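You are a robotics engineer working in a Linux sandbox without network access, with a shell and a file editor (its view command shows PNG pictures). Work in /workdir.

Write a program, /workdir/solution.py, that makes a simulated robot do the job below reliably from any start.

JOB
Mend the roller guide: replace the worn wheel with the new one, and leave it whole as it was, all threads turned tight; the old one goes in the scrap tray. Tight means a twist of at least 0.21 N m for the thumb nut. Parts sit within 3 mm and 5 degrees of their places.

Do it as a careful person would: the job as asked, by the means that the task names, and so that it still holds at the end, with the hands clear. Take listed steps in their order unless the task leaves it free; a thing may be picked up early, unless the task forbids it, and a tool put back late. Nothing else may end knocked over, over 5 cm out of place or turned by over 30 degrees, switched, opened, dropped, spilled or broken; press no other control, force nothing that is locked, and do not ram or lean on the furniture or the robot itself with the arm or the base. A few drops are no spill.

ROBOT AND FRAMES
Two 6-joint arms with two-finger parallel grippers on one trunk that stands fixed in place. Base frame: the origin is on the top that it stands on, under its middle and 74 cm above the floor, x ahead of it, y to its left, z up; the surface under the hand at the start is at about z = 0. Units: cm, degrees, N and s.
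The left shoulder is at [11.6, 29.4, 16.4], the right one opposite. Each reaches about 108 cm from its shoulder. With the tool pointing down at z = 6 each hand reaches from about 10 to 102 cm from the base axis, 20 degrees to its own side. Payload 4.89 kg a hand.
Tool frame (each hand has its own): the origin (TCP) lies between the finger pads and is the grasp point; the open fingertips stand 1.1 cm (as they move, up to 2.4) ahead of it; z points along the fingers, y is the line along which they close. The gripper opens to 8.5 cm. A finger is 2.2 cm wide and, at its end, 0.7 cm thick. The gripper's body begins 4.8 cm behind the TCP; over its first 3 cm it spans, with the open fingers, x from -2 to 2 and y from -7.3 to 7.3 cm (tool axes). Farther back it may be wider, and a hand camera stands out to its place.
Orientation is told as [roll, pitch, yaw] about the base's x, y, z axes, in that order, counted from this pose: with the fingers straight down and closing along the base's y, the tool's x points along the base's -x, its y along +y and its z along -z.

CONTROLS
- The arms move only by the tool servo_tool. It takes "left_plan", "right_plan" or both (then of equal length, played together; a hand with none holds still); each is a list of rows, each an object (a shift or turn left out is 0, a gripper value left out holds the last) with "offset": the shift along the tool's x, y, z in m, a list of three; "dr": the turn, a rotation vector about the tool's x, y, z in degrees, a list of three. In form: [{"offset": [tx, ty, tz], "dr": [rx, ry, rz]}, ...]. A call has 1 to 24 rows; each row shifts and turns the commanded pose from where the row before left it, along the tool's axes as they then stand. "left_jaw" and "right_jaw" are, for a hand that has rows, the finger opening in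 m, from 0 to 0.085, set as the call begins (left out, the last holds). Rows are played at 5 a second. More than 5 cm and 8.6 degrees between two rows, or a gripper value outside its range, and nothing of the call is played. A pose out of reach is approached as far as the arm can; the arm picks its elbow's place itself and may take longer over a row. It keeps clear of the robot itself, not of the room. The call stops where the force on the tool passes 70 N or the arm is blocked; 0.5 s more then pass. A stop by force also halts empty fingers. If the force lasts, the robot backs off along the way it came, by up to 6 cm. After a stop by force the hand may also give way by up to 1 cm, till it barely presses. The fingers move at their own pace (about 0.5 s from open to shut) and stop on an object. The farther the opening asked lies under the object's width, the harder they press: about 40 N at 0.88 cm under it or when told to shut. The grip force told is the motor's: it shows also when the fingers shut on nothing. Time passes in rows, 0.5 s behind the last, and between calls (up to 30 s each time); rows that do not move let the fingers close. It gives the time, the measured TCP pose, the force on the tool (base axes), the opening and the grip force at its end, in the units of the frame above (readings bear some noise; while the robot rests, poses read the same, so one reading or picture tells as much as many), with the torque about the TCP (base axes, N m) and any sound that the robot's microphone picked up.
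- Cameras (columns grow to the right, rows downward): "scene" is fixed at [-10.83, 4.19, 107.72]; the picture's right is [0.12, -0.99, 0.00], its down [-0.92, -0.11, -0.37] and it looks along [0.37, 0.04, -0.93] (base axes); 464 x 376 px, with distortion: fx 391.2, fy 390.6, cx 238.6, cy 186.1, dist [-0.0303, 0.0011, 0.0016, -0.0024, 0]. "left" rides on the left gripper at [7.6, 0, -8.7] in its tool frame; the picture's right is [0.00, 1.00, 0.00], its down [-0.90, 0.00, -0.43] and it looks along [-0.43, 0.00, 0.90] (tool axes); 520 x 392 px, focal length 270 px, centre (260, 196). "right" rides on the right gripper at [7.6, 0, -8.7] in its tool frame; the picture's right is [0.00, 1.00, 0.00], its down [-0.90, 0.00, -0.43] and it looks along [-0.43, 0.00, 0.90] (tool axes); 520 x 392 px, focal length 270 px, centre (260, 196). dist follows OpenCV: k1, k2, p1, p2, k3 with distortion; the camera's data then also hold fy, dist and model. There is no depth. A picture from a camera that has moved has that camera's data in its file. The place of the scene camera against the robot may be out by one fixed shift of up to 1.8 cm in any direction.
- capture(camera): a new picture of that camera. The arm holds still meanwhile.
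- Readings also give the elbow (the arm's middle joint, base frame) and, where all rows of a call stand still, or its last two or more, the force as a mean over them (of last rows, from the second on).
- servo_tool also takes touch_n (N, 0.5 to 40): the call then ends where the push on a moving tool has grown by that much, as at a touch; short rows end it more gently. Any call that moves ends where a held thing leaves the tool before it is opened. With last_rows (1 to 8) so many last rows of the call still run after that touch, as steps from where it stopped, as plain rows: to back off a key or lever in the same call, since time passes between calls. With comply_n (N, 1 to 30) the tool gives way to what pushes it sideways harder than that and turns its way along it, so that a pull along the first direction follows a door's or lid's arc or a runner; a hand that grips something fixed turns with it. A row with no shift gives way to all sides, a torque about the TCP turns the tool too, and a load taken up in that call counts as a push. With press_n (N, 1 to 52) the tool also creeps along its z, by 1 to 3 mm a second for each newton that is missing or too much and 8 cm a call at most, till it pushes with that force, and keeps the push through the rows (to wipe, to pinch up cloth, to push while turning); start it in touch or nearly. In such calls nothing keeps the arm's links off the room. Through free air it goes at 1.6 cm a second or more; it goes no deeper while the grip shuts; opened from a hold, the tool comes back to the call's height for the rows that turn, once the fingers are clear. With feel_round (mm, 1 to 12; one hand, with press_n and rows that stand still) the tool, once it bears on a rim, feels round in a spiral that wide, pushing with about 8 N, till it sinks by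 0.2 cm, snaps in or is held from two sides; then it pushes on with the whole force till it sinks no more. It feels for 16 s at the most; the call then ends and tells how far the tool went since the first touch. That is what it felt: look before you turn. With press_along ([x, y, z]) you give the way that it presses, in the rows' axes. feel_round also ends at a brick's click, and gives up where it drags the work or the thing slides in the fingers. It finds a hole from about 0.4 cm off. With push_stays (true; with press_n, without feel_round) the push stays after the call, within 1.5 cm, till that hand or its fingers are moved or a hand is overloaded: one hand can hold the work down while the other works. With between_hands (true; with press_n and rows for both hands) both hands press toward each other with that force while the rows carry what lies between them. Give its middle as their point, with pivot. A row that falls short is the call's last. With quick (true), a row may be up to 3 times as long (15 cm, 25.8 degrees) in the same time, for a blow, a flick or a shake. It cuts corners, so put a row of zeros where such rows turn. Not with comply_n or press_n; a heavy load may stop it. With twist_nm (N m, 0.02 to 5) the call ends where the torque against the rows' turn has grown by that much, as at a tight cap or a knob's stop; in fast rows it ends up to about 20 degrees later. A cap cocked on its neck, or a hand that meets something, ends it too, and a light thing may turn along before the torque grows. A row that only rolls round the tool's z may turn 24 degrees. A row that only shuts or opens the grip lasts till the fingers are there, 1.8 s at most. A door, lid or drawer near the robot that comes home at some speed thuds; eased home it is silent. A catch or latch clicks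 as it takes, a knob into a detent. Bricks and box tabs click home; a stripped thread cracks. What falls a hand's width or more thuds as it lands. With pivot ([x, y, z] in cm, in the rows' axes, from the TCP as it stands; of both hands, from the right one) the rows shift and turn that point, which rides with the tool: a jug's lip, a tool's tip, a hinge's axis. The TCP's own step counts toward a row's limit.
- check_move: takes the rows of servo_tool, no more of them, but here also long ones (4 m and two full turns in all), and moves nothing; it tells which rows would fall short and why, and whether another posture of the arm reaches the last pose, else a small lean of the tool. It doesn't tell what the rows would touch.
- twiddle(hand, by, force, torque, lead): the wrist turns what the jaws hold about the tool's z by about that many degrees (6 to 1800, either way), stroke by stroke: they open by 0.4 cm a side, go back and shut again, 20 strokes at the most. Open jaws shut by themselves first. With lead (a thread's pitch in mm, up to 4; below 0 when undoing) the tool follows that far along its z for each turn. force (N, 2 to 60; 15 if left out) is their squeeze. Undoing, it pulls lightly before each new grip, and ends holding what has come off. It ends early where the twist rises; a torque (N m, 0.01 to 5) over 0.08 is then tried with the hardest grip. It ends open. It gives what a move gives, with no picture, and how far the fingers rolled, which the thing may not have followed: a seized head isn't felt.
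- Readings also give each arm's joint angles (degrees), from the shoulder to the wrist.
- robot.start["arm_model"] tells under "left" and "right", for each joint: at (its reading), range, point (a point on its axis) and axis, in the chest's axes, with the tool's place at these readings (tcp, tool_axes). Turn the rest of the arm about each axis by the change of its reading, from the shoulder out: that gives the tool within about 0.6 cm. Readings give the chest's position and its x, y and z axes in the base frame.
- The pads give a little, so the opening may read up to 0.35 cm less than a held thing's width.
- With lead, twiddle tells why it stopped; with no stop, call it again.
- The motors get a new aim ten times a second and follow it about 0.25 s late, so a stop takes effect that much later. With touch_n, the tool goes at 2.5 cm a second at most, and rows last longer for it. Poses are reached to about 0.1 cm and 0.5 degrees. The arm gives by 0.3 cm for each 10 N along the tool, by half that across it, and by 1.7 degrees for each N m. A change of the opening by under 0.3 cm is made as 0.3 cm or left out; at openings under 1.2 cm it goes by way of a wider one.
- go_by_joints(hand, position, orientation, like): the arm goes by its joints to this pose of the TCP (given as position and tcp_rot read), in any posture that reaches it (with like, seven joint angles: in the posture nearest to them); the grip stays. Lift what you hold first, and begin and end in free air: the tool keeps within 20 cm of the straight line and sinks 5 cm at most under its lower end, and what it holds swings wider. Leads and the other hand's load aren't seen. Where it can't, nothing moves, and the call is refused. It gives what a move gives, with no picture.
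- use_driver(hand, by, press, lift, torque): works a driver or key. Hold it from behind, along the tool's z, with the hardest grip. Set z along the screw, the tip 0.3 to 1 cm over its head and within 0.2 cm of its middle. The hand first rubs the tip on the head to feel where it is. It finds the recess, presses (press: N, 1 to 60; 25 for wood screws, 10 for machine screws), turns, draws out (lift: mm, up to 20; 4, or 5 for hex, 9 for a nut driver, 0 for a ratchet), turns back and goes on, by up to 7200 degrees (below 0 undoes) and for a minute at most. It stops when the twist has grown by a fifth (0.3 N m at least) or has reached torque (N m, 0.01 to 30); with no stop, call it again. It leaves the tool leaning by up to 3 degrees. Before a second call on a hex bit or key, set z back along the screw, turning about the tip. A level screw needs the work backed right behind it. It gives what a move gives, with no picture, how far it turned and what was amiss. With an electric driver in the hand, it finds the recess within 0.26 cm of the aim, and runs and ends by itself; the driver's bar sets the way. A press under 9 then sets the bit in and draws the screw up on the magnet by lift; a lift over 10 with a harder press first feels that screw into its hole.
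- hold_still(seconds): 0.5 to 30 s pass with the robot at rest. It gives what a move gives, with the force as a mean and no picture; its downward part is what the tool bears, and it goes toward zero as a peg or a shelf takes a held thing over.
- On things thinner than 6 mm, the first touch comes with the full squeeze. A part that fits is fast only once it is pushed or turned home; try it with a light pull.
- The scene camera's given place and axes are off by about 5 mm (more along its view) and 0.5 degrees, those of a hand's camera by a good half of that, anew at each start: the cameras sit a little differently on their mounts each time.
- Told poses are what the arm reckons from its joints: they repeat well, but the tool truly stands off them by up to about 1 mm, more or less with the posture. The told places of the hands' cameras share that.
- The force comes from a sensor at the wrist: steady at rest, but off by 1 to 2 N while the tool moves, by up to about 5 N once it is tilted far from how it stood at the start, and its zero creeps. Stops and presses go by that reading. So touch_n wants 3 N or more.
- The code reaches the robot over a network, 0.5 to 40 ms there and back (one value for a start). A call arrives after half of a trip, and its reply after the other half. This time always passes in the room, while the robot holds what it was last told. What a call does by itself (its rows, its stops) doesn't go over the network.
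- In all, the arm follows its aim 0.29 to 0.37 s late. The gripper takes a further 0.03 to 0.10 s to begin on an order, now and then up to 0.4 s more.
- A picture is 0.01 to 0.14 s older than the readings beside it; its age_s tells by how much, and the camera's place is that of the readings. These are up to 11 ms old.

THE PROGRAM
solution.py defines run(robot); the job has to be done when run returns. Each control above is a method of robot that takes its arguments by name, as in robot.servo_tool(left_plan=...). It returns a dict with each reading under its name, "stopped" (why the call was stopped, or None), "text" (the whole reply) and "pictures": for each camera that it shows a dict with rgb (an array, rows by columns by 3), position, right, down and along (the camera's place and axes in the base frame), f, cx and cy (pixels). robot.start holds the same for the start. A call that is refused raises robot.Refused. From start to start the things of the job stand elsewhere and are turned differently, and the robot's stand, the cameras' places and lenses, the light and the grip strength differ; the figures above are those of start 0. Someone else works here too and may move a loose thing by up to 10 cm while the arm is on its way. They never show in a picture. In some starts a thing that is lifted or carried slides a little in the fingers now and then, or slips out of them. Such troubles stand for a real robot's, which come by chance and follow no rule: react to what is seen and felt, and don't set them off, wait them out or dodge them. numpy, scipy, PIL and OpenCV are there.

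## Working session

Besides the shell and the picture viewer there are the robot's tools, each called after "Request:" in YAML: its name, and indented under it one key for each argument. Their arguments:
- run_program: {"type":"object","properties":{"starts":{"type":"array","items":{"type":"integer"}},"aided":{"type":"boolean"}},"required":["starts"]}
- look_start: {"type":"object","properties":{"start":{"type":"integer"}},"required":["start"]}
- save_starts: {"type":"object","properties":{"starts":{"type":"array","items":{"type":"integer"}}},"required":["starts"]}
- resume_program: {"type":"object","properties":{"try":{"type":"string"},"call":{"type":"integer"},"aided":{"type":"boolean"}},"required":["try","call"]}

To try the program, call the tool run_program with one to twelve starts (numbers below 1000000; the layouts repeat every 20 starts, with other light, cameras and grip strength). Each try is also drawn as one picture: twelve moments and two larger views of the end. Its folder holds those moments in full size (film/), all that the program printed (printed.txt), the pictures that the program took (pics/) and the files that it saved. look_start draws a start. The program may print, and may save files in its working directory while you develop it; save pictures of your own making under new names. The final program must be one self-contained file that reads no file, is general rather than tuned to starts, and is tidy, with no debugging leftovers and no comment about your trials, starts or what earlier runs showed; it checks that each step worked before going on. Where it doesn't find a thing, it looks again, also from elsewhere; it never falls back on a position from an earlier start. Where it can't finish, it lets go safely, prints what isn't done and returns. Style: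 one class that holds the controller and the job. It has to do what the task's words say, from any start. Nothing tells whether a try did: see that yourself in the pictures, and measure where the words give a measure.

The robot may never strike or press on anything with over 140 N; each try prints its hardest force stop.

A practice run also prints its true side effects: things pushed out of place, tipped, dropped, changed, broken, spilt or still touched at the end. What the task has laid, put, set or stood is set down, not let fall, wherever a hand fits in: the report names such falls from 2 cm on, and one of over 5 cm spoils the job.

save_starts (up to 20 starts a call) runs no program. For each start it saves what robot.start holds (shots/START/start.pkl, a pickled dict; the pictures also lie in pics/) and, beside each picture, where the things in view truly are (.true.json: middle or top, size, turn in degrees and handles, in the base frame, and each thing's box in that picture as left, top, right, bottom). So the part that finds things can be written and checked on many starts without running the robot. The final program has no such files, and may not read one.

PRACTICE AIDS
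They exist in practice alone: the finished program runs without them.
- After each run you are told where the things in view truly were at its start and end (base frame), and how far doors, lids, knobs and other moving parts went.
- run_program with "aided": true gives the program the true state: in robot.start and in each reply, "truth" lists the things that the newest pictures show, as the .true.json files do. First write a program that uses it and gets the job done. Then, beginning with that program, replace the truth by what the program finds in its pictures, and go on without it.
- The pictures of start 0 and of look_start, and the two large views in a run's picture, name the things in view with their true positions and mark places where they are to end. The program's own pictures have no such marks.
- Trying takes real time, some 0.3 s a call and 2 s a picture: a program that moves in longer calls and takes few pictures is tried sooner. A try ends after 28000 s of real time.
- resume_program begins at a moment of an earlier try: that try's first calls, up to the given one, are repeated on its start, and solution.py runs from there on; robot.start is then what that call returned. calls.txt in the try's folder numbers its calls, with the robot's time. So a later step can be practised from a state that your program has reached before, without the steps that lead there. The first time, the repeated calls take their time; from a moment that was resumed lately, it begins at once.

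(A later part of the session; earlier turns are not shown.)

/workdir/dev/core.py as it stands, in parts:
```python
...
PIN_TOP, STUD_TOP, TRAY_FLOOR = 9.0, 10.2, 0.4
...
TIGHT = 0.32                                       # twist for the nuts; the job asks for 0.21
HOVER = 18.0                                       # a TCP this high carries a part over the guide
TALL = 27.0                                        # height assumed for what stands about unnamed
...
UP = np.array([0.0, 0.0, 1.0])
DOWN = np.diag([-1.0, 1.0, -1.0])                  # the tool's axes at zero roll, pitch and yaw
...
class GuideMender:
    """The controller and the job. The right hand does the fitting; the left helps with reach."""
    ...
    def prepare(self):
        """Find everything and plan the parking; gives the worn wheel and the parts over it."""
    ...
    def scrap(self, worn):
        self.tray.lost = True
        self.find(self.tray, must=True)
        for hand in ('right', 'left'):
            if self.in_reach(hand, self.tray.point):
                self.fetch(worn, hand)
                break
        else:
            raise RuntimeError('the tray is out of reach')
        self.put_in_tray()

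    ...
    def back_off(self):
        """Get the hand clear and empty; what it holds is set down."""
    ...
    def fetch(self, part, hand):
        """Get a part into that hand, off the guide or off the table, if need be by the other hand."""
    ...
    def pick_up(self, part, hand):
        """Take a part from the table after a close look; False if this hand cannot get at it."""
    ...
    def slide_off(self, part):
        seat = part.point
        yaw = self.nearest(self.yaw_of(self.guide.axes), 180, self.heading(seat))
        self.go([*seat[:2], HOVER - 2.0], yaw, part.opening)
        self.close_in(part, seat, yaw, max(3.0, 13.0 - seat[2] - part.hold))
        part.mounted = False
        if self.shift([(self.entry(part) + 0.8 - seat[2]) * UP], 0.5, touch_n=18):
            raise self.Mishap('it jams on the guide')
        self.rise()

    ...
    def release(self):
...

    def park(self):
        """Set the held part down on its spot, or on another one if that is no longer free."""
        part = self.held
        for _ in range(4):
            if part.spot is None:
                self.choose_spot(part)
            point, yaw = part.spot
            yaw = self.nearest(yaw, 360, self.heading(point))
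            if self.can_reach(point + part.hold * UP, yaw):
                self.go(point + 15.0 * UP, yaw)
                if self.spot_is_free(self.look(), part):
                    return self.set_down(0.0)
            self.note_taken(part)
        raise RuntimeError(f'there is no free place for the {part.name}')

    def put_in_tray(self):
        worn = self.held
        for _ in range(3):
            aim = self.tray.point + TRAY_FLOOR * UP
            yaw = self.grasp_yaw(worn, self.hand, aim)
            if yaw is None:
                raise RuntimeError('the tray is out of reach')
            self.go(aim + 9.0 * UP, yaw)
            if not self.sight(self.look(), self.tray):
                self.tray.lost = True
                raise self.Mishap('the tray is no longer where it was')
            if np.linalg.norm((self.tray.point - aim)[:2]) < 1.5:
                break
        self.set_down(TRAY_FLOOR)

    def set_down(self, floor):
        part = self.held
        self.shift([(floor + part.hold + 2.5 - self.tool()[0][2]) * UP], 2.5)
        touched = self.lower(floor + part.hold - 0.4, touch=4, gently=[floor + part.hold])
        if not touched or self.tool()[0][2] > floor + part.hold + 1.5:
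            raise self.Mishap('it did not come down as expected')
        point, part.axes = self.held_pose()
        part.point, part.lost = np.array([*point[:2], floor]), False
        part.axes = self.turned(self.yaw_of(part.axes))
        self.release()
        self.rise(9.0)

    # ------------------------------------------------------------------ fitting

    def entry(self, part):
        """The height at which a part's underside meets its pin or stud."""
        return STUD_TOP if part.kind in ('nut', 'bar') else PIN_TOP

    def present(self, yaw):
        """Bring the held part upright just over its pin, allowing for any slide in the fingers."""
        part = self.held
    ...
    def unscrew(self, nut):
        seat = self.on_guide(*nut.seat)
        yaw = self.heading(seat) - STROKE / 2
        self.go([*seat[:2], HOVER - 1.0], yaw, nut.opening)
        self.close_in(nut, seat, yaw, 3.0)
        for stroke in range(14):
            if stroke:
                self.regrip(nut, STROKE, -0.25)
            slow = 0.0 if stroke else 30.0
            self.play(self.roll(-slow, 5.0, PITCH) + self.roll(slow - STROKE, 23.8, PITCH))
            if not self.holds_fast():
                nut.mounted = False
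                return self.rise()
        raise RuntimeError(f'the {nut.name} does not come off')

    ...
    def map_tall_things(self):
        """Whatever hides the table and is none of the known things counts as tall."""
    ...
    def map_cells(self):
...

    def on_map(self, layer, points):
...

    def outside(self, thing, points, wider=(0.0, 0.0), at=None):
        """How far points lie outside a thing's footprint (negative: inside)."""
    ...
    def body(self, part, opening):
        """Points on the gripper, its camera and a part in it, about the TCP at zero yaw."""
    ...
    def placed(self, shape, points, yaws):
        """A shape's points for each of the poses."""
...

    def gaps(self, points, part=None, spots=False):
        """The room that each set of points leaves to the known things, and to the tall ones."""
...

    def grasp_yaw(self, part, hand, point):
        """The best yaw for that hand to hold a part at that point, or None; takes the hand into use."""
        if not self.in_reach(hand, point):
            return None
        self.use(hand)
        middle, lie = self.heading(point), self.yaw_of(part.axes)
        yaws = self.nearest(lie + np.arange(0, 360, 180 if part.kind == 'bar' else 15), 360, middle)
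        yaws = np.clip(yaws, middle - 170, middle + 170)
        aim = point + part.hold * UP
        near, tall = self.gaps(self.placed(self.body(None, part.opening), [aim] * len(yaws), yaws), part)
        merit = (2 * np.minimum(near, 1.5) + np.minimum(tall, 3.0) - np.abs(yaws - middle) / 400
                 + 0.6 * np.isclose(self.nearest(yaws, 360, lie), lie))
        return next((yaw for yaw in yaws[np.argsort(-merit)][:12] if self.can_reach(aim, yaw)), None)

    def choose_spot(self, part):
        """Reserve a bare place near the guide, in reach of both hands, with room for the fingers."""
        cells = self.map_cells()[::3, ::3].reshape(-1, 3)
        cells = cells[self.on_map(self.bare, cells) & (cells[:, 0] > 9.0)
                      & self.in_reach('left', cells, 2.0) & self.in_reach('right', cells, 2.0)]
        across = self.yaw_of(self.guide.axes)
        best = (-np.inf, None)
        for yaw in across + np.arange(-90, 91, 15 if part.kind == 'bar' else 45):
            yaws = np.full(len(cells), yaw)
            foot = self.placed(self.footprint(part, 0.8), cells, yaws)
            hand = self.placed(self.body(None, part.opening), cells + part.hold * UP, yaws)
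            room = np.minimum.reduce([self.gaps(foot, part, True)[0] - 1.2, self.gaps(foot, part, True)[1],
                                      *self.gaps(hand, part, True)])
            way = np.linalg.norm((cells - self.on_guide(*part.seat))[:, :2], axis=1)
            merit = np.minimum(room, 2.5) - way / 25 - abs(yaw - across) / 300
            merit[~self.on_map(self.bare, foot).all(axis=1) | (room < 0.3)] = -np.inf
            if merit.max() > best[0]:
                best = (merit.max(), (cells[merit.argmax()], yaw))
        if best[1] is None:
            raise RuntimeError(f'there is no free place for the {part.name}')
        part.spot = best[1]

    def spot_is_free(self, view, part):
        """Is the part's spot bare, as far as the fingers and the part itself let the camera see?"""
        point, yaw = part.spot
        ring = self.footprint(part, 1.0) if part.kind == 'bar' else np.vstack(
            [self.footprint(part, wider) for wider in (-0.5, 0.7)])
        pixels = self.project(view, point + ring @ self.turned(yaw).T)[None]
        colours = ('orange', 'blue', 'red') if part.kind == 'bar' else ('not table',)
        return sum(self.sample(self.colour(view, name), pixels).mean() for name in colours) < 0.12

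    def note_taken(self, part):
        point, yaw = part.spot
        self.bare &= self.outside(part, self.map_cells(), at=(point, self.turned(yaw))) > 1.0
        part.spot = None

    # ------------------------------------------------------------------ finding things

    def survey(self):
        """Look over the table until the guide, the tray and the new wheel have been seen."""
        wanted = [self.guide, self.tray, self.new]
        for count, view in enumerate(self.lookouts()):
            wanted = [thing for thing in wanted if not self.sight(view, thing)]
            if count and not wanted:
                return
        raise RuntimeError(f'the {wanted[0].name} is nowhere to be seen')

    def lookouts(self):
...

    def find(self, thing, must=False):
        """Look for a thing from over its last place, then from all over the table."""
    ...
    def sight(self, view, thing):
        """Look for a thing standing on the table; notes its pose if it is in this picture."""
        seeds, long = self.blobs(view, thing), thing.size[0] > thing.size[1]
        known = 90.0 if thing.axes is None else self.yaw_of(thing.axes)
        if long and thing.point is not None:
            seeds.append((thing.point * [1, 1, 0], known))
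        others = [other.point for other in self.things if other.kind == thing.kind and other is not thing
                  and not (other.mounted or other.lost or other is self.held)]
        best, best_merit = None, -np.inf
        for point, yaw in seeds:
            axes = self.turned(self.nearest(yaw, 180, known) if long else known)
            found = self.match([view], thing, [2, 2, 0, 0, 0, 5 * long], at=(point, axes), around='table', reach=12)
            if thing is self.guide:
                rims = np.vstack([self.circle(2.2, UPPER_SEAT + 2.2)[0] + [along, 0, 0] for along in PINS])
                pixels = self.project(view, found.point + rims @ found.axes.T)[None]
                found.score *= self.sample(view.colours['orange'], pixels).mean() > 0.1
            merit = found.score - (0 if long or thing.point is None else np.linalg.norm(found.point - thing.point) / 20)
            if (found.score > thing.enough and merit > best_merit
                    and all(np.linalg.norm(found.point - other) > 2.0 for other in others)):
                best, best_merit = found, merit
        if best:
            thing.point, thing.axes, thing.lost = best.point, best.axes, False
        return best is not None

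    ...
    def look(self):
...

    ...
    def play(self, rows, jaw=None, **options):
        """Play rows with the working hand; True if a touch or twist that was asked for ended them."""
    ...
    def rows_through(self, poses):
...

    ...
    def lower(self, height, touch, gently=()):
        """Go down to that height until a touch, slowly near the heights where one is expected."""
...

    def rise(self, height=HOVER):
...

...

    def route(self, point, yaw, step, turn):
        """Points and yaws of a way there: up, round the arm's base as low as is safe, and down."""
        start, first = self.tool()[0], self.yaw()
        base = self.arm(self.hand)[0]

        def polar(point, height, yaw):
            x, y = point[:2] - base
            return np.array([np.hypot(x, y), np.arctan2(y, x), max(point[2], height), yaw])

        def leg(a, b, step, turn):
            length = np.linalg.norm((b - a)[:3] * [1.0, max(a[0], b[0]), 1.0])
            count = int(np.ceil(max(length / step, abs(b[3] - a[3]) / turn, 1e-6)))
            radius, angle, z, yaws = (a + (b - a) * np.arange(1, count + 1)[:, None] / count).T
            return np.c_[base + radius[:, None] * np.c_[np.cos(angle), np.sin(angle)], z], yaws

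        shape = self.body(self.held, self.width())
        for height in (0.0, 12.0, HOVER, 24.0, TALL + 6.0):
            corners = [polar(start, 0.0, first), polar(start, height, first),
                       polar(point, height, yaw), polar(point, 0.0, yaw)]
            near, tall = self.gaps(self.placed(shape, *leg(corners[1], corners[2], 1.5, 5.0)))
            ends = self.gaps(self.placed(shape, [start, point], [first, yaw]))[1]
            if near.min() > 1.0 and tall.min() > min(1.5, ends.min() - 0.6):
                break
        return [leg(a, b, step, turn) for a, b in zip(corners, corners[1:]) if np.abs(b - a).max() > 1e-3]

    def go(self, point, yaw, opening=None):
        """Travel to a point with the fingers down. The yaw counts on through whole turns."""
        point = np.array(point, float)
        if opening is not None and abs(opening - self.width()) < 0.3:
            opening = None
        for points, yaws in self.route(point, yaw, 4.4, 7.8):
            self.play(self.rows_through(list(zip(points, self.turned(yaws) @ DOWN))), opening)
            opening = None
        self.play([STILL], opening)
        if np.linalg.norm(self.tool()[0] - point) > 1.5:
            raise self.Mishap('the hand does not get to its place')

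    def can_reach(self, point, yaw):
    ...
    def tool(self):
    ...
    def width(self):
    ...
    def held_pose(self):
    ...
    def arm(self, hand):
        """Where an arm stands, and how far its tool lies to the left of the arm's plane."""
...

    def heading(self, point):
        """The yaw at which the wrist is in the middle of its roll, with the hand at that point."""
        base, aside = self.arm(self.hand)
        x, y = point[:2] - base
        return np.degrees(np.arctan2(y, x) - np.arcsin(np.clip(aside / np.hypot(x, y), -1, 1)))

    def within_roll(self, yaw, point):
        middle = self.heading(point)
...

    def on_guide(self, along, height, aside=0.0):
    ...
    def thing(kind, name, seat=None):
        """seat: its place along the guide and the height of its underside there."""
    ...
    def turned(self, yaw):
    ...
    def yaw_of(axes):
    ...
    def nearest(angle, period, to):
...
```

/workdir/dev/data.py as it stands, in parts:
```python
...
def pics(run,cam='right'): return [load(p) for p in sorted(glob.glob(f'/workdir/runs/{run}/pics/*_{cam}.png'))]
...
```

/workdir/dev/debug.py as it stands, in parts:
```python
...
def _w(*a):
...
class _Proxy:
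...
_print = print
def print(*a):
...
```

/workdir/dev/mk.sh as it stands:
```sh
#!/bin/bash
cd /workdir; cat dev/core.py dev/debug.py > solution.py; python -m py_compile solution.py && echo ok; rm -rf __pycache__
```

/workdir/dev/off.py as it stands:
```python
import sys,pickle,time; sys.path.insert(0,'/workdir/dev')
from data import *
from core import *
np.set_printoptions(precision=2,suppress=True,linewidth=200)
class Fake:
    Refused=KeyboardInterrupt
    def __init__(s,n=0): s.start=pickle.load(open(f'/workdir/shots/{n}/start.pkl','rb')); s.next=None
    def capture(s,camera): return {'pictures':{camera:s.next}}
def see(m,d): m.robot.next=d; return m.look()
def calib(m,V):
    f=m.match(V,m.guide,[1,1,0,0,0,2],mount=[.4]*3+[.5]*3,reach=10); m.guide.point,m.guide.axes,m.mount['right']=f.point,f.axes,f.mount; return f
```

View /workdir/dev/m.png

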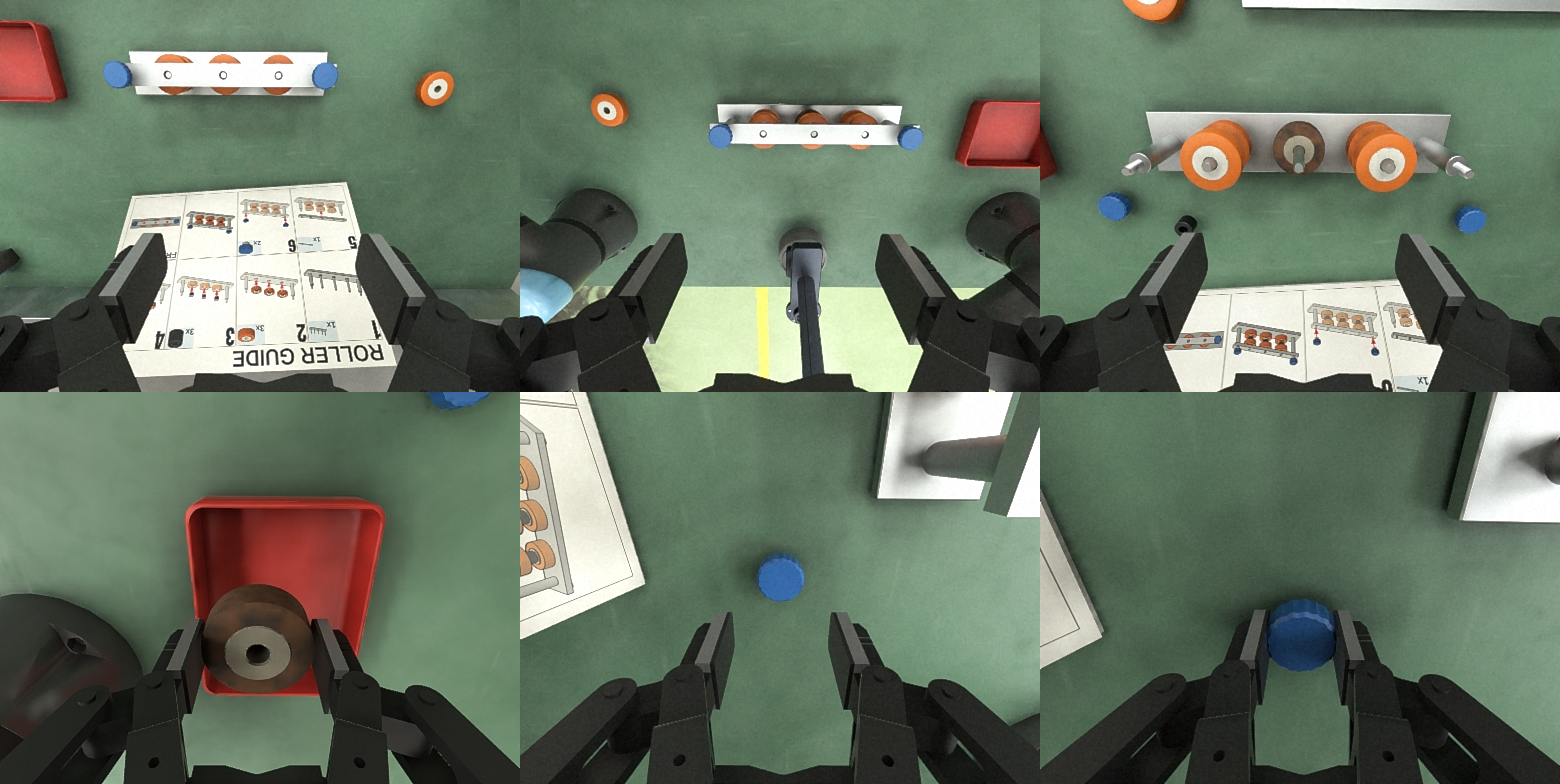

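```bash
cd /workdir/dev; cp core.py core_v1.py; python - <<'E'
s=open('core.py').read()
def rep(a,b,new):
    global s
    i=s.index(a); j=s.index(b,i); s=s[:i]+new+s[j:]
rep("    def route(self","    def go(self",'''    def route(self, point, yaw, step, turn):
        """Legs (points and yaws) of a way round the arm's base; a part is carried as low as is safe."""
        start, base = self.tool()[0], self.arm(self.hand)[0]
        ends = np.array([[np.linalg.norm(p[:2] - base), np.arctan2(*(p[:2] - base)[::-1]), p[2], a]
                         for p, a in ((start, self.yaw()), (point, yaw))])
        length = np.linalg.norm((ends[1] - ends[0]) * [1.0, ends[:, 0].max(), 0.0, 0.3])
        radius, angle, floor, yaws = np.linspace(*ends, int(length / 1.2) + 2).T
        radius = np.minimum(radius, (max(start[0], point[0], AHEAD) - base[0]) / np.maximum(np.cos(angle), 0.01))
        flat = np.c_[base + radius[:, None] * np.c_[np.cos(angle), np.sin(angle)], 0 * radius]
        shape = self.body(self.held, self.width())
        margin = min(1.5, self.gaps(self.placed(shape, [start, point], ends[:, 3]))[1].min() - 0.6)
        needed, sweep = np.zeros(len(flat)), self.placed(shape, flat, yaws)
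        for z in np.arange(4.0, TALL + 7.0, 1.5):
            near, tall = self.gaps(sweep + z * UP)
            needed[(near < 1.0) | (tall < margin)] = z + 1.5
        needed[[0, -1]] = np.maximum(needed[[0, -1]], ends[:, 2])
        way = np.linspace(0.0, length, len(flat))
        slopes = needed - 1.3 * np.maximum(np.abs(way - way[:, None]) - 2.0, 0.0)
        heights = np.maximum(slopes.max(axis=1), min(floor.min(), self.held.hold + 4.0) if self.held else floor)
        path = np.c_[flat[:, :2], heights, yaws]
        legs = []
        for leg in (np.array([[*start, yaws[0]], path[0]]), path, np.array([path[-1], [*point, yaw]])):
            moves = np.diff(leg, axis=0)
            effort = np.r_[0.0, np.cumsum(np.maximum(np.linalg.norm(moves[:, :3], axis=1) / step,
                                                     np.abs(moves[:, 3]) / turn))]
            if effort[-1] > 0.01:
                marks = np.linspace(0.0, effort[-1], int(effort[-1]) + 2)[1:]
                poses = np.array([np.interp(marks, effort, values) for values in leg.T]).T
                legs.append((poses[:, :3], poses[:, 3]))
        return legs

''')
s=s.replace("HOVER = 18.0                                       # a TCP this high carries a part over the guide",
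"HOVER = 16.5                                       # a TCP this high carries a part over the guide\nAHEAD = 42.0                                       # no swing of an arm goes farther ahead than this")
# parking without a look
rep("    def park(self","    def put_in_tray",'''    def park(self):
        """Set the held part down on a free spot."""
        part = self.held
        for _ in range(4):
            self.choose_spot(part)
            point, yaw = part.spot
            yaw = self.nearest(yaw, 360, self.heading(point))
            if self.can_reach(point + part.hold * UP, yaw):
                self.go(point + (part.hold + 4.0) * UP, yaw)
                if self.set_down(0.0):
                    return
            self.bare &= self.outside(part, self.map_cells(), at=(point, self.turned(yaw))) > 1.0
        raise RuntimeError(f'there is no free place for the {part.name}')

''')
rep("    def set_down(self","    # ------------------------------------------------------------------ fitting",'''    def set_down(self, floor):
        """Lower the held part until it stands and let go; False if something is in the way."""
        part = self.held
        height = floor + part.hold
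        if not self.lower(floor + 1.8, touch=4, gently=[height]) or self.tool()[0][2] > height + 1.1:
            self.rise(height + 5.0)
            return False
        point, axes = self.held_pose()
        part.point, part.axes = np.array([*point[:2], floor]), self.turned(self.yaw_of(axes))
        part.lost = False
        self.release()
        self.rise(height + 5.0)
        return True

''')
s=s.replace("""        self.set_down(TRAY_FLOOR)""","""        if not self.set_down(TRAY_FLOOR):
            raise self.Mishap('it did not reach the floor of the tray')""")
rep("    def spot_is_free(self","    # ------------------------------------------------------------------ finding things","")
s=s.replace("""            way = np.linalg.norm((cells - self.on_guide(*part.seat))[:, :2], axis=1)
            merit = np.minimum(room, 2.5) - way / 25 - abs(yaw - across) / 300
""","""            merit = np.minimum(room, 2.5) - way / 20 - abs(yaw - across) / 300
""")
s=s.replace("""        across = self.yaw_of(self.guide.axes)
        best = (-np.inf, None)""","""        cells = cells[self.wrist_room('right', cells) > 0]
        across = self.yaw_of(self.guide.axes)
        way = np.abs((cells - self.on_guide(*part.seat)) @ self.guide.axes) @ [1.3, 1.0, 0.0]
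        best = (-np.inf, None)""")
s=s.replace('''    def grasp_yaw(self''','''    def wrist_room(self, hand, points):
        """The room that tall things leave to an arm's wrist when its hand is down at these points."""
        side = np.sign(self.arm(hand)[1])
        wrist = np.array([(x, side * y, 0.0) for x in (-15.0, -6.0) for y in (-17.0, -8.0, 4.0)])
        wrist = self.placed(wrist, points, self.heading(points, hand))
        return np.where(wrist[..., 0] > 20.0, self.on_map(self.tall, wrist), 20.0).min(axis=-1)

    def grasp_yaw(self''')
rep("    def heading(self","    def within_roll",'''    def heading(self, point, hand=None):
        """The yaw at which the wrist is in the middle of its roll, with the hand at that point."""
        base, aside = self.arm(hand or self.hand)
        x, y = (point[..., :2] - base).T
        return np.degrees(np.arctan2(y, x) - np.arcsin(np.clip(aside / np.hypot(x, y), -1, 1)))

''')
# the tray may lie either way round
s=s.replace("""            seeds.append((thing.point * [1, 1, 0], known))
""","""            seeds.append((thing.point * [1, 1, 0], known))
        if thing is self.tray:
            seeds += [(point, yaw + 90) for point, yaw in seeds]
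""")
s=s.replace("""            wanted = [thing for thing in wanted if not self.sight(view, thing)]
            if count and not wanted:""","""            wanted = [thing for thing in wanted if not self.sight(view, thing)]
            if count > 1 and not wanted:
                self.sight(view, self.tray)""")
s=s.replace("""        self.tray.lost = True
        self.find(self.tray, must=True)
        for hand in""","""        self.find(self.tray, must=True)
        for hand in""")
s=s.replace("HOVER - 2.0","HOVER").replace("HOVER - 1.0","HOVER")
open('core.py','w').write(s)
d=open('debug.py').read()
d=d.replace(" spot_is_free","")
open('debug.py','w').write(d)
E
cat > exp_drop.py <<'E'

def run(robot):
    import zlib
    rng = np.random.default_rng(zlib.crc32(robot.start['text'].encode()))
    p = _Proxy(robot); p.m = m = GuideMender(p)
    names = {'nut': 'thumb nut', 'bar': 'tie bar', 'wheel': 'wheel', 'worn wheel': 'worn wheel', 'spacer': 'black spacer'}
    rec = []
    def drop(part, target, yaw):
        legs = m.route(np.array(target), yaw, 4.4, 7.8)
        poses = [(q, m.turned(a) @ DOWN) for P, Y in legs for q, a in zip(P, Y)]
        k = rng.integers(0, len(poses))
        rows = m.rows_through(poses)
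        if k > 1: m.play(rows[:k - 1])
        m.held = None
        m.play(rows[max(k - 1, 0):k + 2], jaw=part.opening)
        at = poses[max(k - 1, 0)][0]
        part.point, part.lost = m.tool()[0] * [1, 1, 0], True
        m.rise()
        others = [o.point for o in m.things if o.kind == part.kind and o is not part and o.point is not None and not o.mounted]
        if part.kind == 'wheel': others += [m.on_guide(a, z + 1.1) for a in (-7.4, 7.4) for z in (1.9, 5.9)]
        if part.kind == 'spacer': others += [m.on_guide(a, 5.0) for a in (-7.4, 7.4)]
        if part.kind == 'nut': others += [m.on_guide(o.seat[0], 10.6) for o in m.nuts if o.mounted]
        def truth():
            return [t for t in p.truth if t['name'] == names[part.kind] and all(np.linalg.norm((np.array(t['centre']) - o)[:2]) > 1.0 for o in others)]
        T, caps = [], []
        q = np.array([*part.point[:2], 29.0])
        for y in m.nearest(m.yaw() + np.array([0, 180]), 360, m.heading(q)):
            m.go(q, np.clip(y, m.heading(q) - 170, m.heading(q) + 170), 8.5); v = m.look(); T += truth(); caps.append(v.told[0])
            ok = m.sight(v, part) if part.lost else True
        if not T:
            for v in m.lookouts():
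                T += truth()
                if T: caps.append(v.told[0]); break
        t = T[0] if T else None
        g = None if t is None else (np.array(t['centre']) - m.guide.point) @ m.guide.axes
        _w('DROP', part.kind, 'from', (at - m.guide.point) @ m.guide.axes, 'to', g, t and t['tilt'], 'ok' if ok else 'unseen', t and np.linalg.norm((t['centre'] - at)[:2]).round(1))
        rec.append((part.kind, t, caps, m.mount['right'].copy(), m.guide.point, m.guide.axes, m.tray.point, m.tray.axes))
        _pk.dump(rec, open('drops.pkl', 'wb'))
        if t is not None and not ok:
            part.point = np.array([*t['centre'][:2], 0.0])
            if np.linalg.norm(g - [part.seat[0], 0, part.seat[1] + part.size[2] / 2]) < 1.2 and part is not m.new:
                part.mounted = True
        return ok
    try:
        worn, above = m.prepare()
        stack = m.nuts + [m.bar] + above + [worn]
        for part in stack:
            for i in range(3):
                try:
                    m.fetch(part, 'right')
                    m.choose_spot(part)
                    if part.kind == 'bar' and rng.random() < 0.4: m.park(); break
                    q, y = part.spot
                    drop(part, q + (part.hold + 4) * UP, m.nearest(y, 360, m.heading(q)))
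                except m.Mishap as e:
                    _w('MISHAP', e); m.back_off()
                if not part.mounted: break
        for rnd in range(2):
            for part in [m.new] + stack[::-1]:
                if part.lost or part.mounted or part is worn: continue
                try:
                    if not m.pick_up(part, 'right'): continue
                    q = m.on_guide(part.seat[0], HOVER)
                    drop(part, q, m.nearest(m.yaw_of(m.guide.axes), 180, m.yaw()))
                except m.Mishap as e:
                    _w('MISHAP', e); m.back_off()
    except Exception:
        _w(_tb.format_exc()); _print(_tb.format_exc()[-300:])
E
cat core.py debug.py exp_drop.py > ../solution.py; python - <<'E'
from off import *
for s in (0,5,9,12):
    m=GuideMender(Fake(s)); P=pics(f'008_start{s}')[1:]; V=[see(m,d) for d in P]
    for t in (m.guide,m.tray,m.new): any(m.sight(v,t) for v in V)
    m.map_tall_things(); w=m.thing('wheel','w',(0,5.9)); sp=m.thing('spacer','s',(0,4.1)); m.things+=[w,sp]
    t0=time.time()
    for p in [m.bar,w,sp]+m.nuts: m.choose_spot(p); print(s,p.name,p.spot[0][:2],round(p.spot[1]),end='; ')
    print(time.time()-t0)
    m.state=dict(m.state); m.state['right_position']=list(m.on_guide(0,16.5)); m.state['right_tcp_rot']=[0,0,90]; m.state['right_gripper_width']=5.2; m.held=w
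    t0=time.time(); L=m.route(w.spot[0]+7*UP,w.spot[1],4.4,7.8); print([np.c_[a,b].round(0).tolist() for a,b in L],time.time()-t0)
E
```

```text
0 tie bar [10. 13.] 120; 0 w [35.5 -9.5] 90; 0 s [16.  -6.5] 45; 0 thumb nut 1 [ 10. -11.] 90; 0 thumb nut 2 [17.5 14.5] 0; 0.5206203460693359
[[[26.0, 10.0, 18.0, 90.0]], [[29.0, 6.0, 18.0, 90.0], [31.0, 3.0, 18.0, 90.0], [33.0, -1.0, 18.0, 90.0], [34.0, -4.0, 17.0, 90.0], [35.0, -7.0, 14.0, 90.0], [36.0, -10.0, 11.0, 90.0]], [[36.0, -10.0, 7.0, 90.0]]] 0.006991147994995117
5 tie bar [ 26.5 -21.5] 75; 5 w [11.5 10. ] 0; 5 s [ 22.  -12.5] 90; Traceback (most recent call last):
  File "<stdin>", line 7, in <module>
  File "/workdir/dev/core.py", line 518, in choose_spot
    raise RuntimeError(f'there is no free place for the {part.name}')
RuntimeError: there is no free place for the thumb nut 1
```

```bash
cd /workdir && ls -la . dev && wc -l dev/core.py && sed -n 1,380p dev/core.py
```

```text
.:
total 88
drwxr-xr-x  7 agent agent  4096 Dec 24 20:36 .
drwxr-xr-x 22 root  root   4096 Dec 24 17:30 ..
drwxr-xr-x  2 agent agent  4096 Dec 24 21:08 dev
drwxr-xr-x  2 agent agent  4096 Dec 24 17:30 pics
drwxr-xr-x 39 agent agent  4096 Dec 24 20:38 runs
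drwxr-xr-x 22 agent agent  4096 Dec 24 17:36 shots
-rw-r--r--  1 agent agent 60140 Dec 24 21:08 solution.py
drwxr-xr-x  3 agent agent  4096 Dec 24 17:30 start0

dev:
total 10192
drwxr-xr-x 2 agent agent    4096 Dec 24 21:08 .
drwxr-xr-x 7 agent agent    4096 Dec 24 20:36 ..
-rw-r--r-- 1 agent agent 2413226 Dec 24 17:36 all0.png
-rw-r--r-- 1 agent agent 2437081 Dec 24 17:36 all1.png
-rw-r--r-- 1 agent agent   52797 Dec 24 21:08 core.py
-rw-r--r-- 1 agent agent   51663 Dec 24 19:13 core_v0.py
-rw-r--r-- 1 agent agent   52066 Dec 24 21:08 core_v1.py
-rw-r--r-- 1 agent agent     746 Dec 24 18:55 data.py
-rw-r--r-- 1 agent agent    3630 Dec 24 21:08 debug.py
-rw-r--r-- 1 agent agent    3713 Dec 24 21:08 exp_drop.py
-rwxr-xr-x 1 agent agent     811 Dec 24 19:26 lg.py
-rw-r--r-- 1 agent agent    4089 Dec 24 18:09 lib0.py
-rw-r--r-- 1 agent agent 1669149 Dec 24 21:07 m.png
-rw-r--r-- 1 agent agent 2592937 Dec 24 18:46 m2.png
-rwxr-xr-x 1 agent agent     133 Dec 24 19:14 mk.sh
-rw-r--r-- 1 agent agent     467 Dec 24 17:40 mont.py
-rw-r--r-- 1 agent agent     572 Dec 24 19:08 off.py
-rw-r--r-- 1 agent agent 1081333 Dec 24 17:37 s0.png
-rw-r--r-- 1 agent agent    1791 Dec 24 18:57 t1.py
-rw-r--r-- 1 agent agent    1829 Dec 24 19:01 t2.py
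-rw-r--r-- 1 agent agent    1316 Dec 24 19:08 t3.py
-rw-r--r-- 1 agent agent     678 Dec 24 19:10 t4.py
-rw-r--r-- 1 agent agent    2493 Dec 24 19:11 t5.py
-rw-r--r-- 1 agent agent    1977 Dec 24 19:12 t6.py
-rw-r--r-- 1 agent agent     350 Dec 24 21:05 tr.py
-rw-r--r-- 1 agent agent    3884 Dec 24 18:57 vis.py
1035 dev/core.py
"""Mend the roller guide: swap its worn wheel for the new one and build it up again.

Lengths are in cm, angles in degrees, forces in N and torques in N m.
"""
from types import SimpleNamespace

import cv2
import numpy as np
from scipy.spatial.transform import Rotation

# Each kind of thing: size, colour, height of the TCP over its underside in a grasp, opening for it.
KINDS = {
    'guide': ((31.0, 6.4, 11.8), 'assembly', None, None),
    'tray': ((14.0, 11.0, 3.5), 'red', None, None),
    'bar': ((30.0, 2.8, 1.2), 'pale', 2.6, 5.0),
    'nut': ((3.1, 3.1, 2.4), 'blue', 3.1, 4.6),
    'wheel': ((5.2, 5.2, 2.2), 'orange', 2.87, 7.0),
    'worn wheel': ((5.2, 5.2, 2.2), 'brown', 2.87, 6.8),
    'spacer': ((2.2, 2.2, 1.8), 'black', 2.92, 4.0),
}
PINS, STUDS = (-7.4, 0.0, 7.4), (-13.2, 13.2)      # along the guide, from its middle
PIN_TOP, STUD_TOP, TRAY_FLOOR = 9.0, 10.2, 0.4
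LOWER_SEAT, SPACER_SEAT, UPPER_SEAT, BAR_SEAT, NUT_SEAT = 1.9, 4.1, 5.9, 8.2, 9.4
PITCH = 0.125                                      # of the studs' thread
STROKE = 330.0                                     # one roll of the wrist
TIGHT = 0.32                                       # twist for the nuts; the job asks for 0.21
HOVER = 16.5                                       # a TCP this high carries a part over the guide
AHEAD = 42.0                                       # no swing of an arm goes farther ahead than this
TALL = 27.0                                        # height assumed for what stands about unnamed
REACH = (26.5, 83.0)                               # of a hand pointing down, from its arm's base
LOOKOUTS = ((33, 5, 0), (28, 5, 180), (30, -22, -90), (24, 24, 90), (42, -15, 90), (40, 18, 0))
MAP_CORNER, MAP_CELL, MAP_SHAPE = np.array([-20.0, -65.0]), 0.5, (200, 260)
UP = np.array([0.0, 0.0, 1.0])
DOWN = np.diag([-1.0, 1.0, -1.0])                  # the tool's axes at zero roll, pitch and yaw
STILL = {'offset': [0.0, 0.0, 0.0], 'dr': [0.0, 0.0, 0.0]}


class GuideMender:
    """The controller and the job. The right hand does the fitting; the left helps with reach."""

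    Mishap = type('Mishap', (Exception,), {'__doc__': 'A step went wrong and can be tried again.'})

    def __init__(self, robot):
        self.robot = robot
        self.state = robot.start
        self.hand = 'right'
        self.held = None
        self.mount = {'left': np.zeros(6), 'right': np.zeros(6)}   # each camera's shift and turn
        self.bare = np.zeros(MAP_SHAPE, bool)                      # where bare table has been seen
        self.tall = None                                           # distance to tall things
        self.guide = self.thing('guide', 'roller guide')
        self.tray = self.thing('tray', 'scrap tray')
        self.bar = self.thing('bar', 'tie bar', (0.0, BAR_SEAT))
        self.nuts = [self.thing('nut', f'thumb nut {i + 1}', (along, NUT_SEAT))
                     for i, along in enumerate(STUDS)]
        self.new = self.thing('wheel', 'new wheel')
        self.things = [self.guide, self.tray, self.bar, self.new] + self.nuts

    # ------------------------------------------------------------------ the job

    def run(self):
        todo = ['find the things, take the guide apart, swap the wheel and build it up again']
        try:
            worn, above = self.prepare()
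            stack = self.nuts + [self.bar] + above
            steps = [(f'take off the {part.name}', self.set_aside, part) for part in stack]
            steps += [('put the worn wheel in the tray', self.scrap, worn)]
            steps += [(f'fit the {part.name}', self.fit, part) for part in [self.new] + stack[::-1]]
            todo = [text for text, _, _ in steps] + ['check the guide']
            for text, action, part in steps:
                self.persist(action, part)
                print(f'Done: {todo.pop(0)}.')
            self.final_check()
            print('The guide is mended.')
        except (RuntimeError, self.Mishap, self.robot.Refused) as error:
            print(f'Stopped: {error}. Not done: {"; ".join(todo)}.')
        self.withdraw()

    def prepare(self):
        """Find everything and plan the parking; gives the worn wheel and the parts over it."""
        for self.hand in ('left', 'right'):
            self.go([*self.tool()[0][:2], 42.0], self.yaw())
        self.hand = 'left'
        self.use('right')
        self.survey()
        along, height = self.worn_seat(self.calibrate())
        self.new.seat = (along, height)
        worn = self.thing('worn wheel', 'worn wheel', (along, height))
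        above = [self.thing(kind, name, (along, z)) for kind, name, z in (
            ('wheel', 'upper wheel', UPPER_SEAT), ('spacer', 'spacer', SPACER_SEAT)) if z > height]
        self.things += [worn] + above
        self.map_tall_things()
        for part in [self.bar] + above + self.nuts:
            self.choose_spot(part)
        return worn, above

    def persist(self, action, part):
        """Do a step; after a mishap get back to a safe state and try it again."""
        for _ in range(7):
            try:
                return action(part)
            except self.Mishap as mishap:
                print(f'With the {part.name}: {mishap}.')
            try:
                self.back_off()
            except self.Mishap as mishap:
                print(f'While backing off: {mishap}.')
        raise RuntimeError(f'too many mishaps with the {part.name}')

    def set_aside(self, part):
        if part.mounted or not self.find(part):
            self.fetch(part, 'right')
            self.park()

    def scrap(self, worn):
        self.find(self.tray, must=True)
        for hand in ('right', 'left'):
            if self.in_reach(hand, self.tray.point):
                self.fetch(worn, hand)
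                break
        else:
            raise RuntimeError('the tray is out of reach')
        self.put_in_tray()

    def fit(self, part):
        self.use('right')
        self.locate_guide()
        self.fetch(part, 'right')
        if part.kind == 'nut':
            self.screw_on()
        else:
            self.slide_on()
        if not self.sits_right(part, self.locate_guide()):
            raise self.Mishap('it does not sit in its place')

    def final_check(self):
        view = self.locate_guide(aside=5.0)
        for part in [self.bar] + self.nuts:
            if not self.sits_right(part, view):
                raise RuntimeError(f'the {part.name} does not sit in its place')
        if self.tread_shades(view).min() < 0.6:
            raise RuntimeError('the guide does not show six good wheels')

    def back_off(self):
        """Get the hand clear and empty; what it holds is set down."""
        if self.held and self.held.mounted:
            self.release()
        if self.held is None:
            self.set_jaw(min(self.width() + 1.0, 8.5))
        self.rise()
        if self.held:
            self.park()

    def withdraw(self):
        try:
            self.back_off()
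            self.go([*self.tool()[0][:2], max(self.tool()[0][2], 32.0)], self.yaw())
        except (RuntimeError, self.Mishap, self.robot.Refused) as error:
            print(f'The hand may not be clear: {error}.')

    # ------------------------------------------------------------------ taking and putting

    def fetch(self, part, hand):
        """Get a part into that hand, off the guide or off the table, if need be by the other hand."""
        if not part.mounted and part.lost and not self.find(part):
            part.mounted = True                    # not on the table: it may have dropped onto its pin
        if part.mounted:
            self.use('right')
            self.locate_guide()
            self.use(hand)
            part.point, part.axes = self.on_guide(*part.seat), self.guide.axes
            return self.unscrew(part) if part.kind == 'nut' else self.slide_off(part)
        if self.pick_up(part, hand):
            return
        if self.pick_up(part, 'left' if hand == 'right' else 'right'):
            self.park()
            if self.pick_up(part, hand):
                return
        raise RuntimeError(f'the {part.name} is out of reach')

    def pick_up(self, part, hand):
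        """Take a part from the table after a close look; False if this hand cannot get at it."""
        for _ in range(4):
            yaw = self.grasp_yaw(part, hand, part.point)
            if yaw is None:
                return False
            aim = part.point + part.hold * UP
            self.go(aim + 7.0 * UP, yaw, part.opening)
            if not self.sight(self.look(), part):
                part.lost = True
                raise self.Mishap('it is no longer where it was')
            if np.linalg.norm(part.point + part.hold * UP - aim) < 2.0:
                break
        if part.kind == 'bar':
            yaw = self.nearest(self.yaw_of(part.axes), 180, yaw)
        self.close_in(part, part.point, yaw, 3.0)
        part.seen = self.see_in_hand()
        self.rise(part.hold + 5.0)
        return True

    def slide_off(self, part):
        seat = part.point
        yaw = self.nearest(self.yaw_of(self.guide.axes), 180, self.heading(seat))
        self.go([*seat[:2], HOVER], yaw, part.opening)
        self.close_in(part, seat, yaw, max(3.0, 13.0 - seat[2] - part.hold))
        part.mounted = False
        if self.shift([(self.entry(part) + 0.8 - seat[2]) * UP], 0.5, touch_n=18):
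            raise self.Mishap('it jams on the guide')
        self.rise()

    def close_in(self, part, point, yaw, above):
        """Come down on a part with care, grip it and note how it lies in the hand."""
        aim = point + part.hold * UP
        self.settle(aim + above * UP, self.turned(yaw) @ DOWN)
        zero = self.force()
        if self.lower(aim[2], touch=8):
            part.lost = not part.mounted
            raise self.Mishap('the fingers met something')
        self.grip(part)
        if part.mounted:
            self.ease(zero)
        tcp, axes = self.tool()
        offset = axes.T @ (point - tcp) * [1.0, 0.0, 1.0]
        lie = self.nearest(yaw, 180, self.yaw_of(part.axes)) - yaw if part.kind == 'bar' else 0.0
        part.grasp = (offset, DOWN @ self.turned(lie))

    def grip(self, part, squeeze=0.7):
        self.held = None
        self.set_jaw(part.size[1] - squeeze)
        if abs(self.width() - part.size[1] + 0.05) > 0.3:
            part.mounted, part.lost = False, True
            raise self.Mishap('the fingers did not get it')
        self.held = part

    def release(self):
        part, self.held = self.held, None
        self.set_jaw(part.opening)
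        if self.width() < part.opening - 0.4:
            self.set_jaw(part.opening)

    def park(self):
        """Set the held part down on a free spot."""
        part = self.held
        for _ in range(4):
            self.choose_spot(part)
            point, yaw = part.spot
            yaw = self.nearest(yaw, 360, self.heading(point))
            if self.can_reach(point + part.hold * UP, yaw):
                self.go(point + (part.hold + 4.0) * UP, yaw)
                if self.set_down(0.0):
                    return
            self.bare &= self.outside(part, self.map_cells(), at=(point, self.turned(yaw))) > 1.0
        raise RuntimeError(f'there is no free place for the {part.name}')

    def put_in_tray(self):
        worn = self.held
        for _ in range(3):
            aim = self.tray.point + TRAY_FLOOR * UP
            yaw = self.grasp_yaw(worn, self.hand, aim)
            if yaw is None:
                raise RuntimeError('the tray is out of reach')
            self.go(aim + 9.0 * UP, yaw)
            if not self.sight(self.look(), self.tray):
                self.tray.lost = True
                raise self.Mishap('the tray is no longer where it was')
            if np.linalg.norm((self.tray.point - aim)[:2]) < 1.5:
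                break
        if not self.set_down(TRAY_FLOOR):
            raise self.Mishap('it did not reach the floor of the tray')

    def set_down(self, floor):
        """Lower the held part until it stands and let go; False if something is in the way."""
        part = self.held
        height = floor + part.hold
        if not self.lower(floor + 1.8, touch=4, gently=[height]) or self.tool()[0][2] > height + 1.1:
            self.rise(height + 5.0)
            return False
        point, axes = self.held_pose()
        part.point, part.axes = np.array([*point[:2], floor]), self.turned(self.yaw_of(axes))
        part.lost = False
        self.release()
        self.rise(height + 5.0)
        return True

    # ------------------------------------------------------------------ fitting

    def entry(self, part):
        """The height at which a part's underside meets its pin or stud."""
        return STUD_TOP if part.kind in ('nut', 'bar') else PIN_TOP

    def present(self, yaw):
        """Bring the held part upright just over its pin, allowing for any slide in the fingers."""
        part = self.held
        aim = self.on_guide(part.seat[0], self.entry(part))
        self.go([*aim[:2], HOVER], yaw)
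        self.review_grasp()
        offset, lie = part.grasp
        axes = self.turned(self.nearest(yaw, 180, self.yaw_of(self.held_pose()[1]))) @ lie.T
        self.settle(aim + 0.7 * UP - axes @ offset, axes)

    def slide_on(self):
        part = self.held
        seat = self.on_guide(*part.seat)
        yaw = self.yaw_of(self.guide.axes)
        if part.kind == 'bar':
            yaw = self.nearest(yaw + self.yaw() - self.yaw_of(self.held_pose()[1]), 360, self.heading(seat))
        self.present(yaw)
        zero = self.force()
        home = self.tool()[0][2] - self.held_pose()[0][2] + seat[2]
        marks = [home, home + self.entry(part) - seat[2]] + [home + PIN_TOP - BAR_SEAT] * (part.kind == 'bar')
        for attempt in range(4):
            if not self.lower(home - 0.5, touch=6, gently=marks):
                raise self.Mishap('it found no seat')
            if self.tool()[0][2] < home + 0.3:
                break
            if not self.ease(zero):
                self.play([STILL] * 3, press_n=6, feel_round=4)
                self.ease(zero)
        if self.tool()[0][2] > home + 0.6:
            raise self.Mishap('it does not go on')
        part.mounted = True
        self.release()
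        self.rise()

    def unscrew(self, nut):
        seat = self.on_guide(*nut.seat)
        yaw = self.heading(seat) - STROKE / 2
        self.go([*seat[:2], HOVER], yaw, nut.opening)
        self.close_in(nut, seat, yaw, 3.0)
        for stroke in range(14):
            if stroke:
                self.regrip(nut, STROKE, -0.25)
            slow = 0.0 if stroke else 30.0
            self.play(self.roll(-slow, 5.0, PITCH) + self.roll(slow - STROKE, 23.8, PITCH))
            if not self.holds_fast():
                nut.mounted = False
                return self.rise()
        raise RuntimeError(f'the {nut.name} does not come off')

    def screw_on(self):
        nut = self.held
        self.present(self.heading(self.on_guide(*nut.seat)) + STROKE / 2)
        self.start_thread(nut)
        stud = self.on_guide(nut.seat[0], self.held_pose()[0][2] - 0.25 + nut.hold)
        self.release()
        self.settle(stud, self.turned(self.yaw()) @ DOWN)
        turned = STROKE
        for _ in range(14):
            self.regrip(nut, self.yaw() - self.heading(stud) - STROKE / 2)
            start = self.yaw()
            seated = self.play(self.roll(STROKE, 23.8 if turned < 1500 else 14.0, PITCH), twist_nm=0.15)
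            turned += start - self.yaw()
            if seated and self.tighten(nut):
                self.release()
                return self.rise()
        raise self.Mishap('it does not come tight')

    def start_thread(self, nut):
        """Set the nut on its stud and turn it about its own axis until the thread holds it."""
        zero = self.force()
        contact = self.tool()[0][2] - 0.7
        if not self.lower(contact - 0.7, touch=4, gently=[contact]):
            raise self.Mishap('it did not meet its stud')
        self.ease(zero)
        offset, lie = nut.grasp
        count = int(np.ceil(STROKE / 8.0))
        turn = -STROKE / count * lie[:, 2]
        row = self.row(offset - self.rotation(turn) @ offset, turn)
        self.play([row] * count, press_n=4)
        if not self.holds_fast():
            raise self.Mishap('the thread did not take')
        nut.mounted = True

    def tighten(self, nut):
        """Turn on in small steps with a hard grip until two of them in a row meet the full twist."""
        self.regrip(nut, self.yaw() - self.heading(self.tool()[0]) - 60.0, squeeze=1.0)
        zero, twists = self.twist(), [0.0]
        for _ in range(30):
            self.play(self.roll(2.5, 2.5, PITCH) + [STILL])
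            twists.append(self.twist() - max(zero, 0.0))
```

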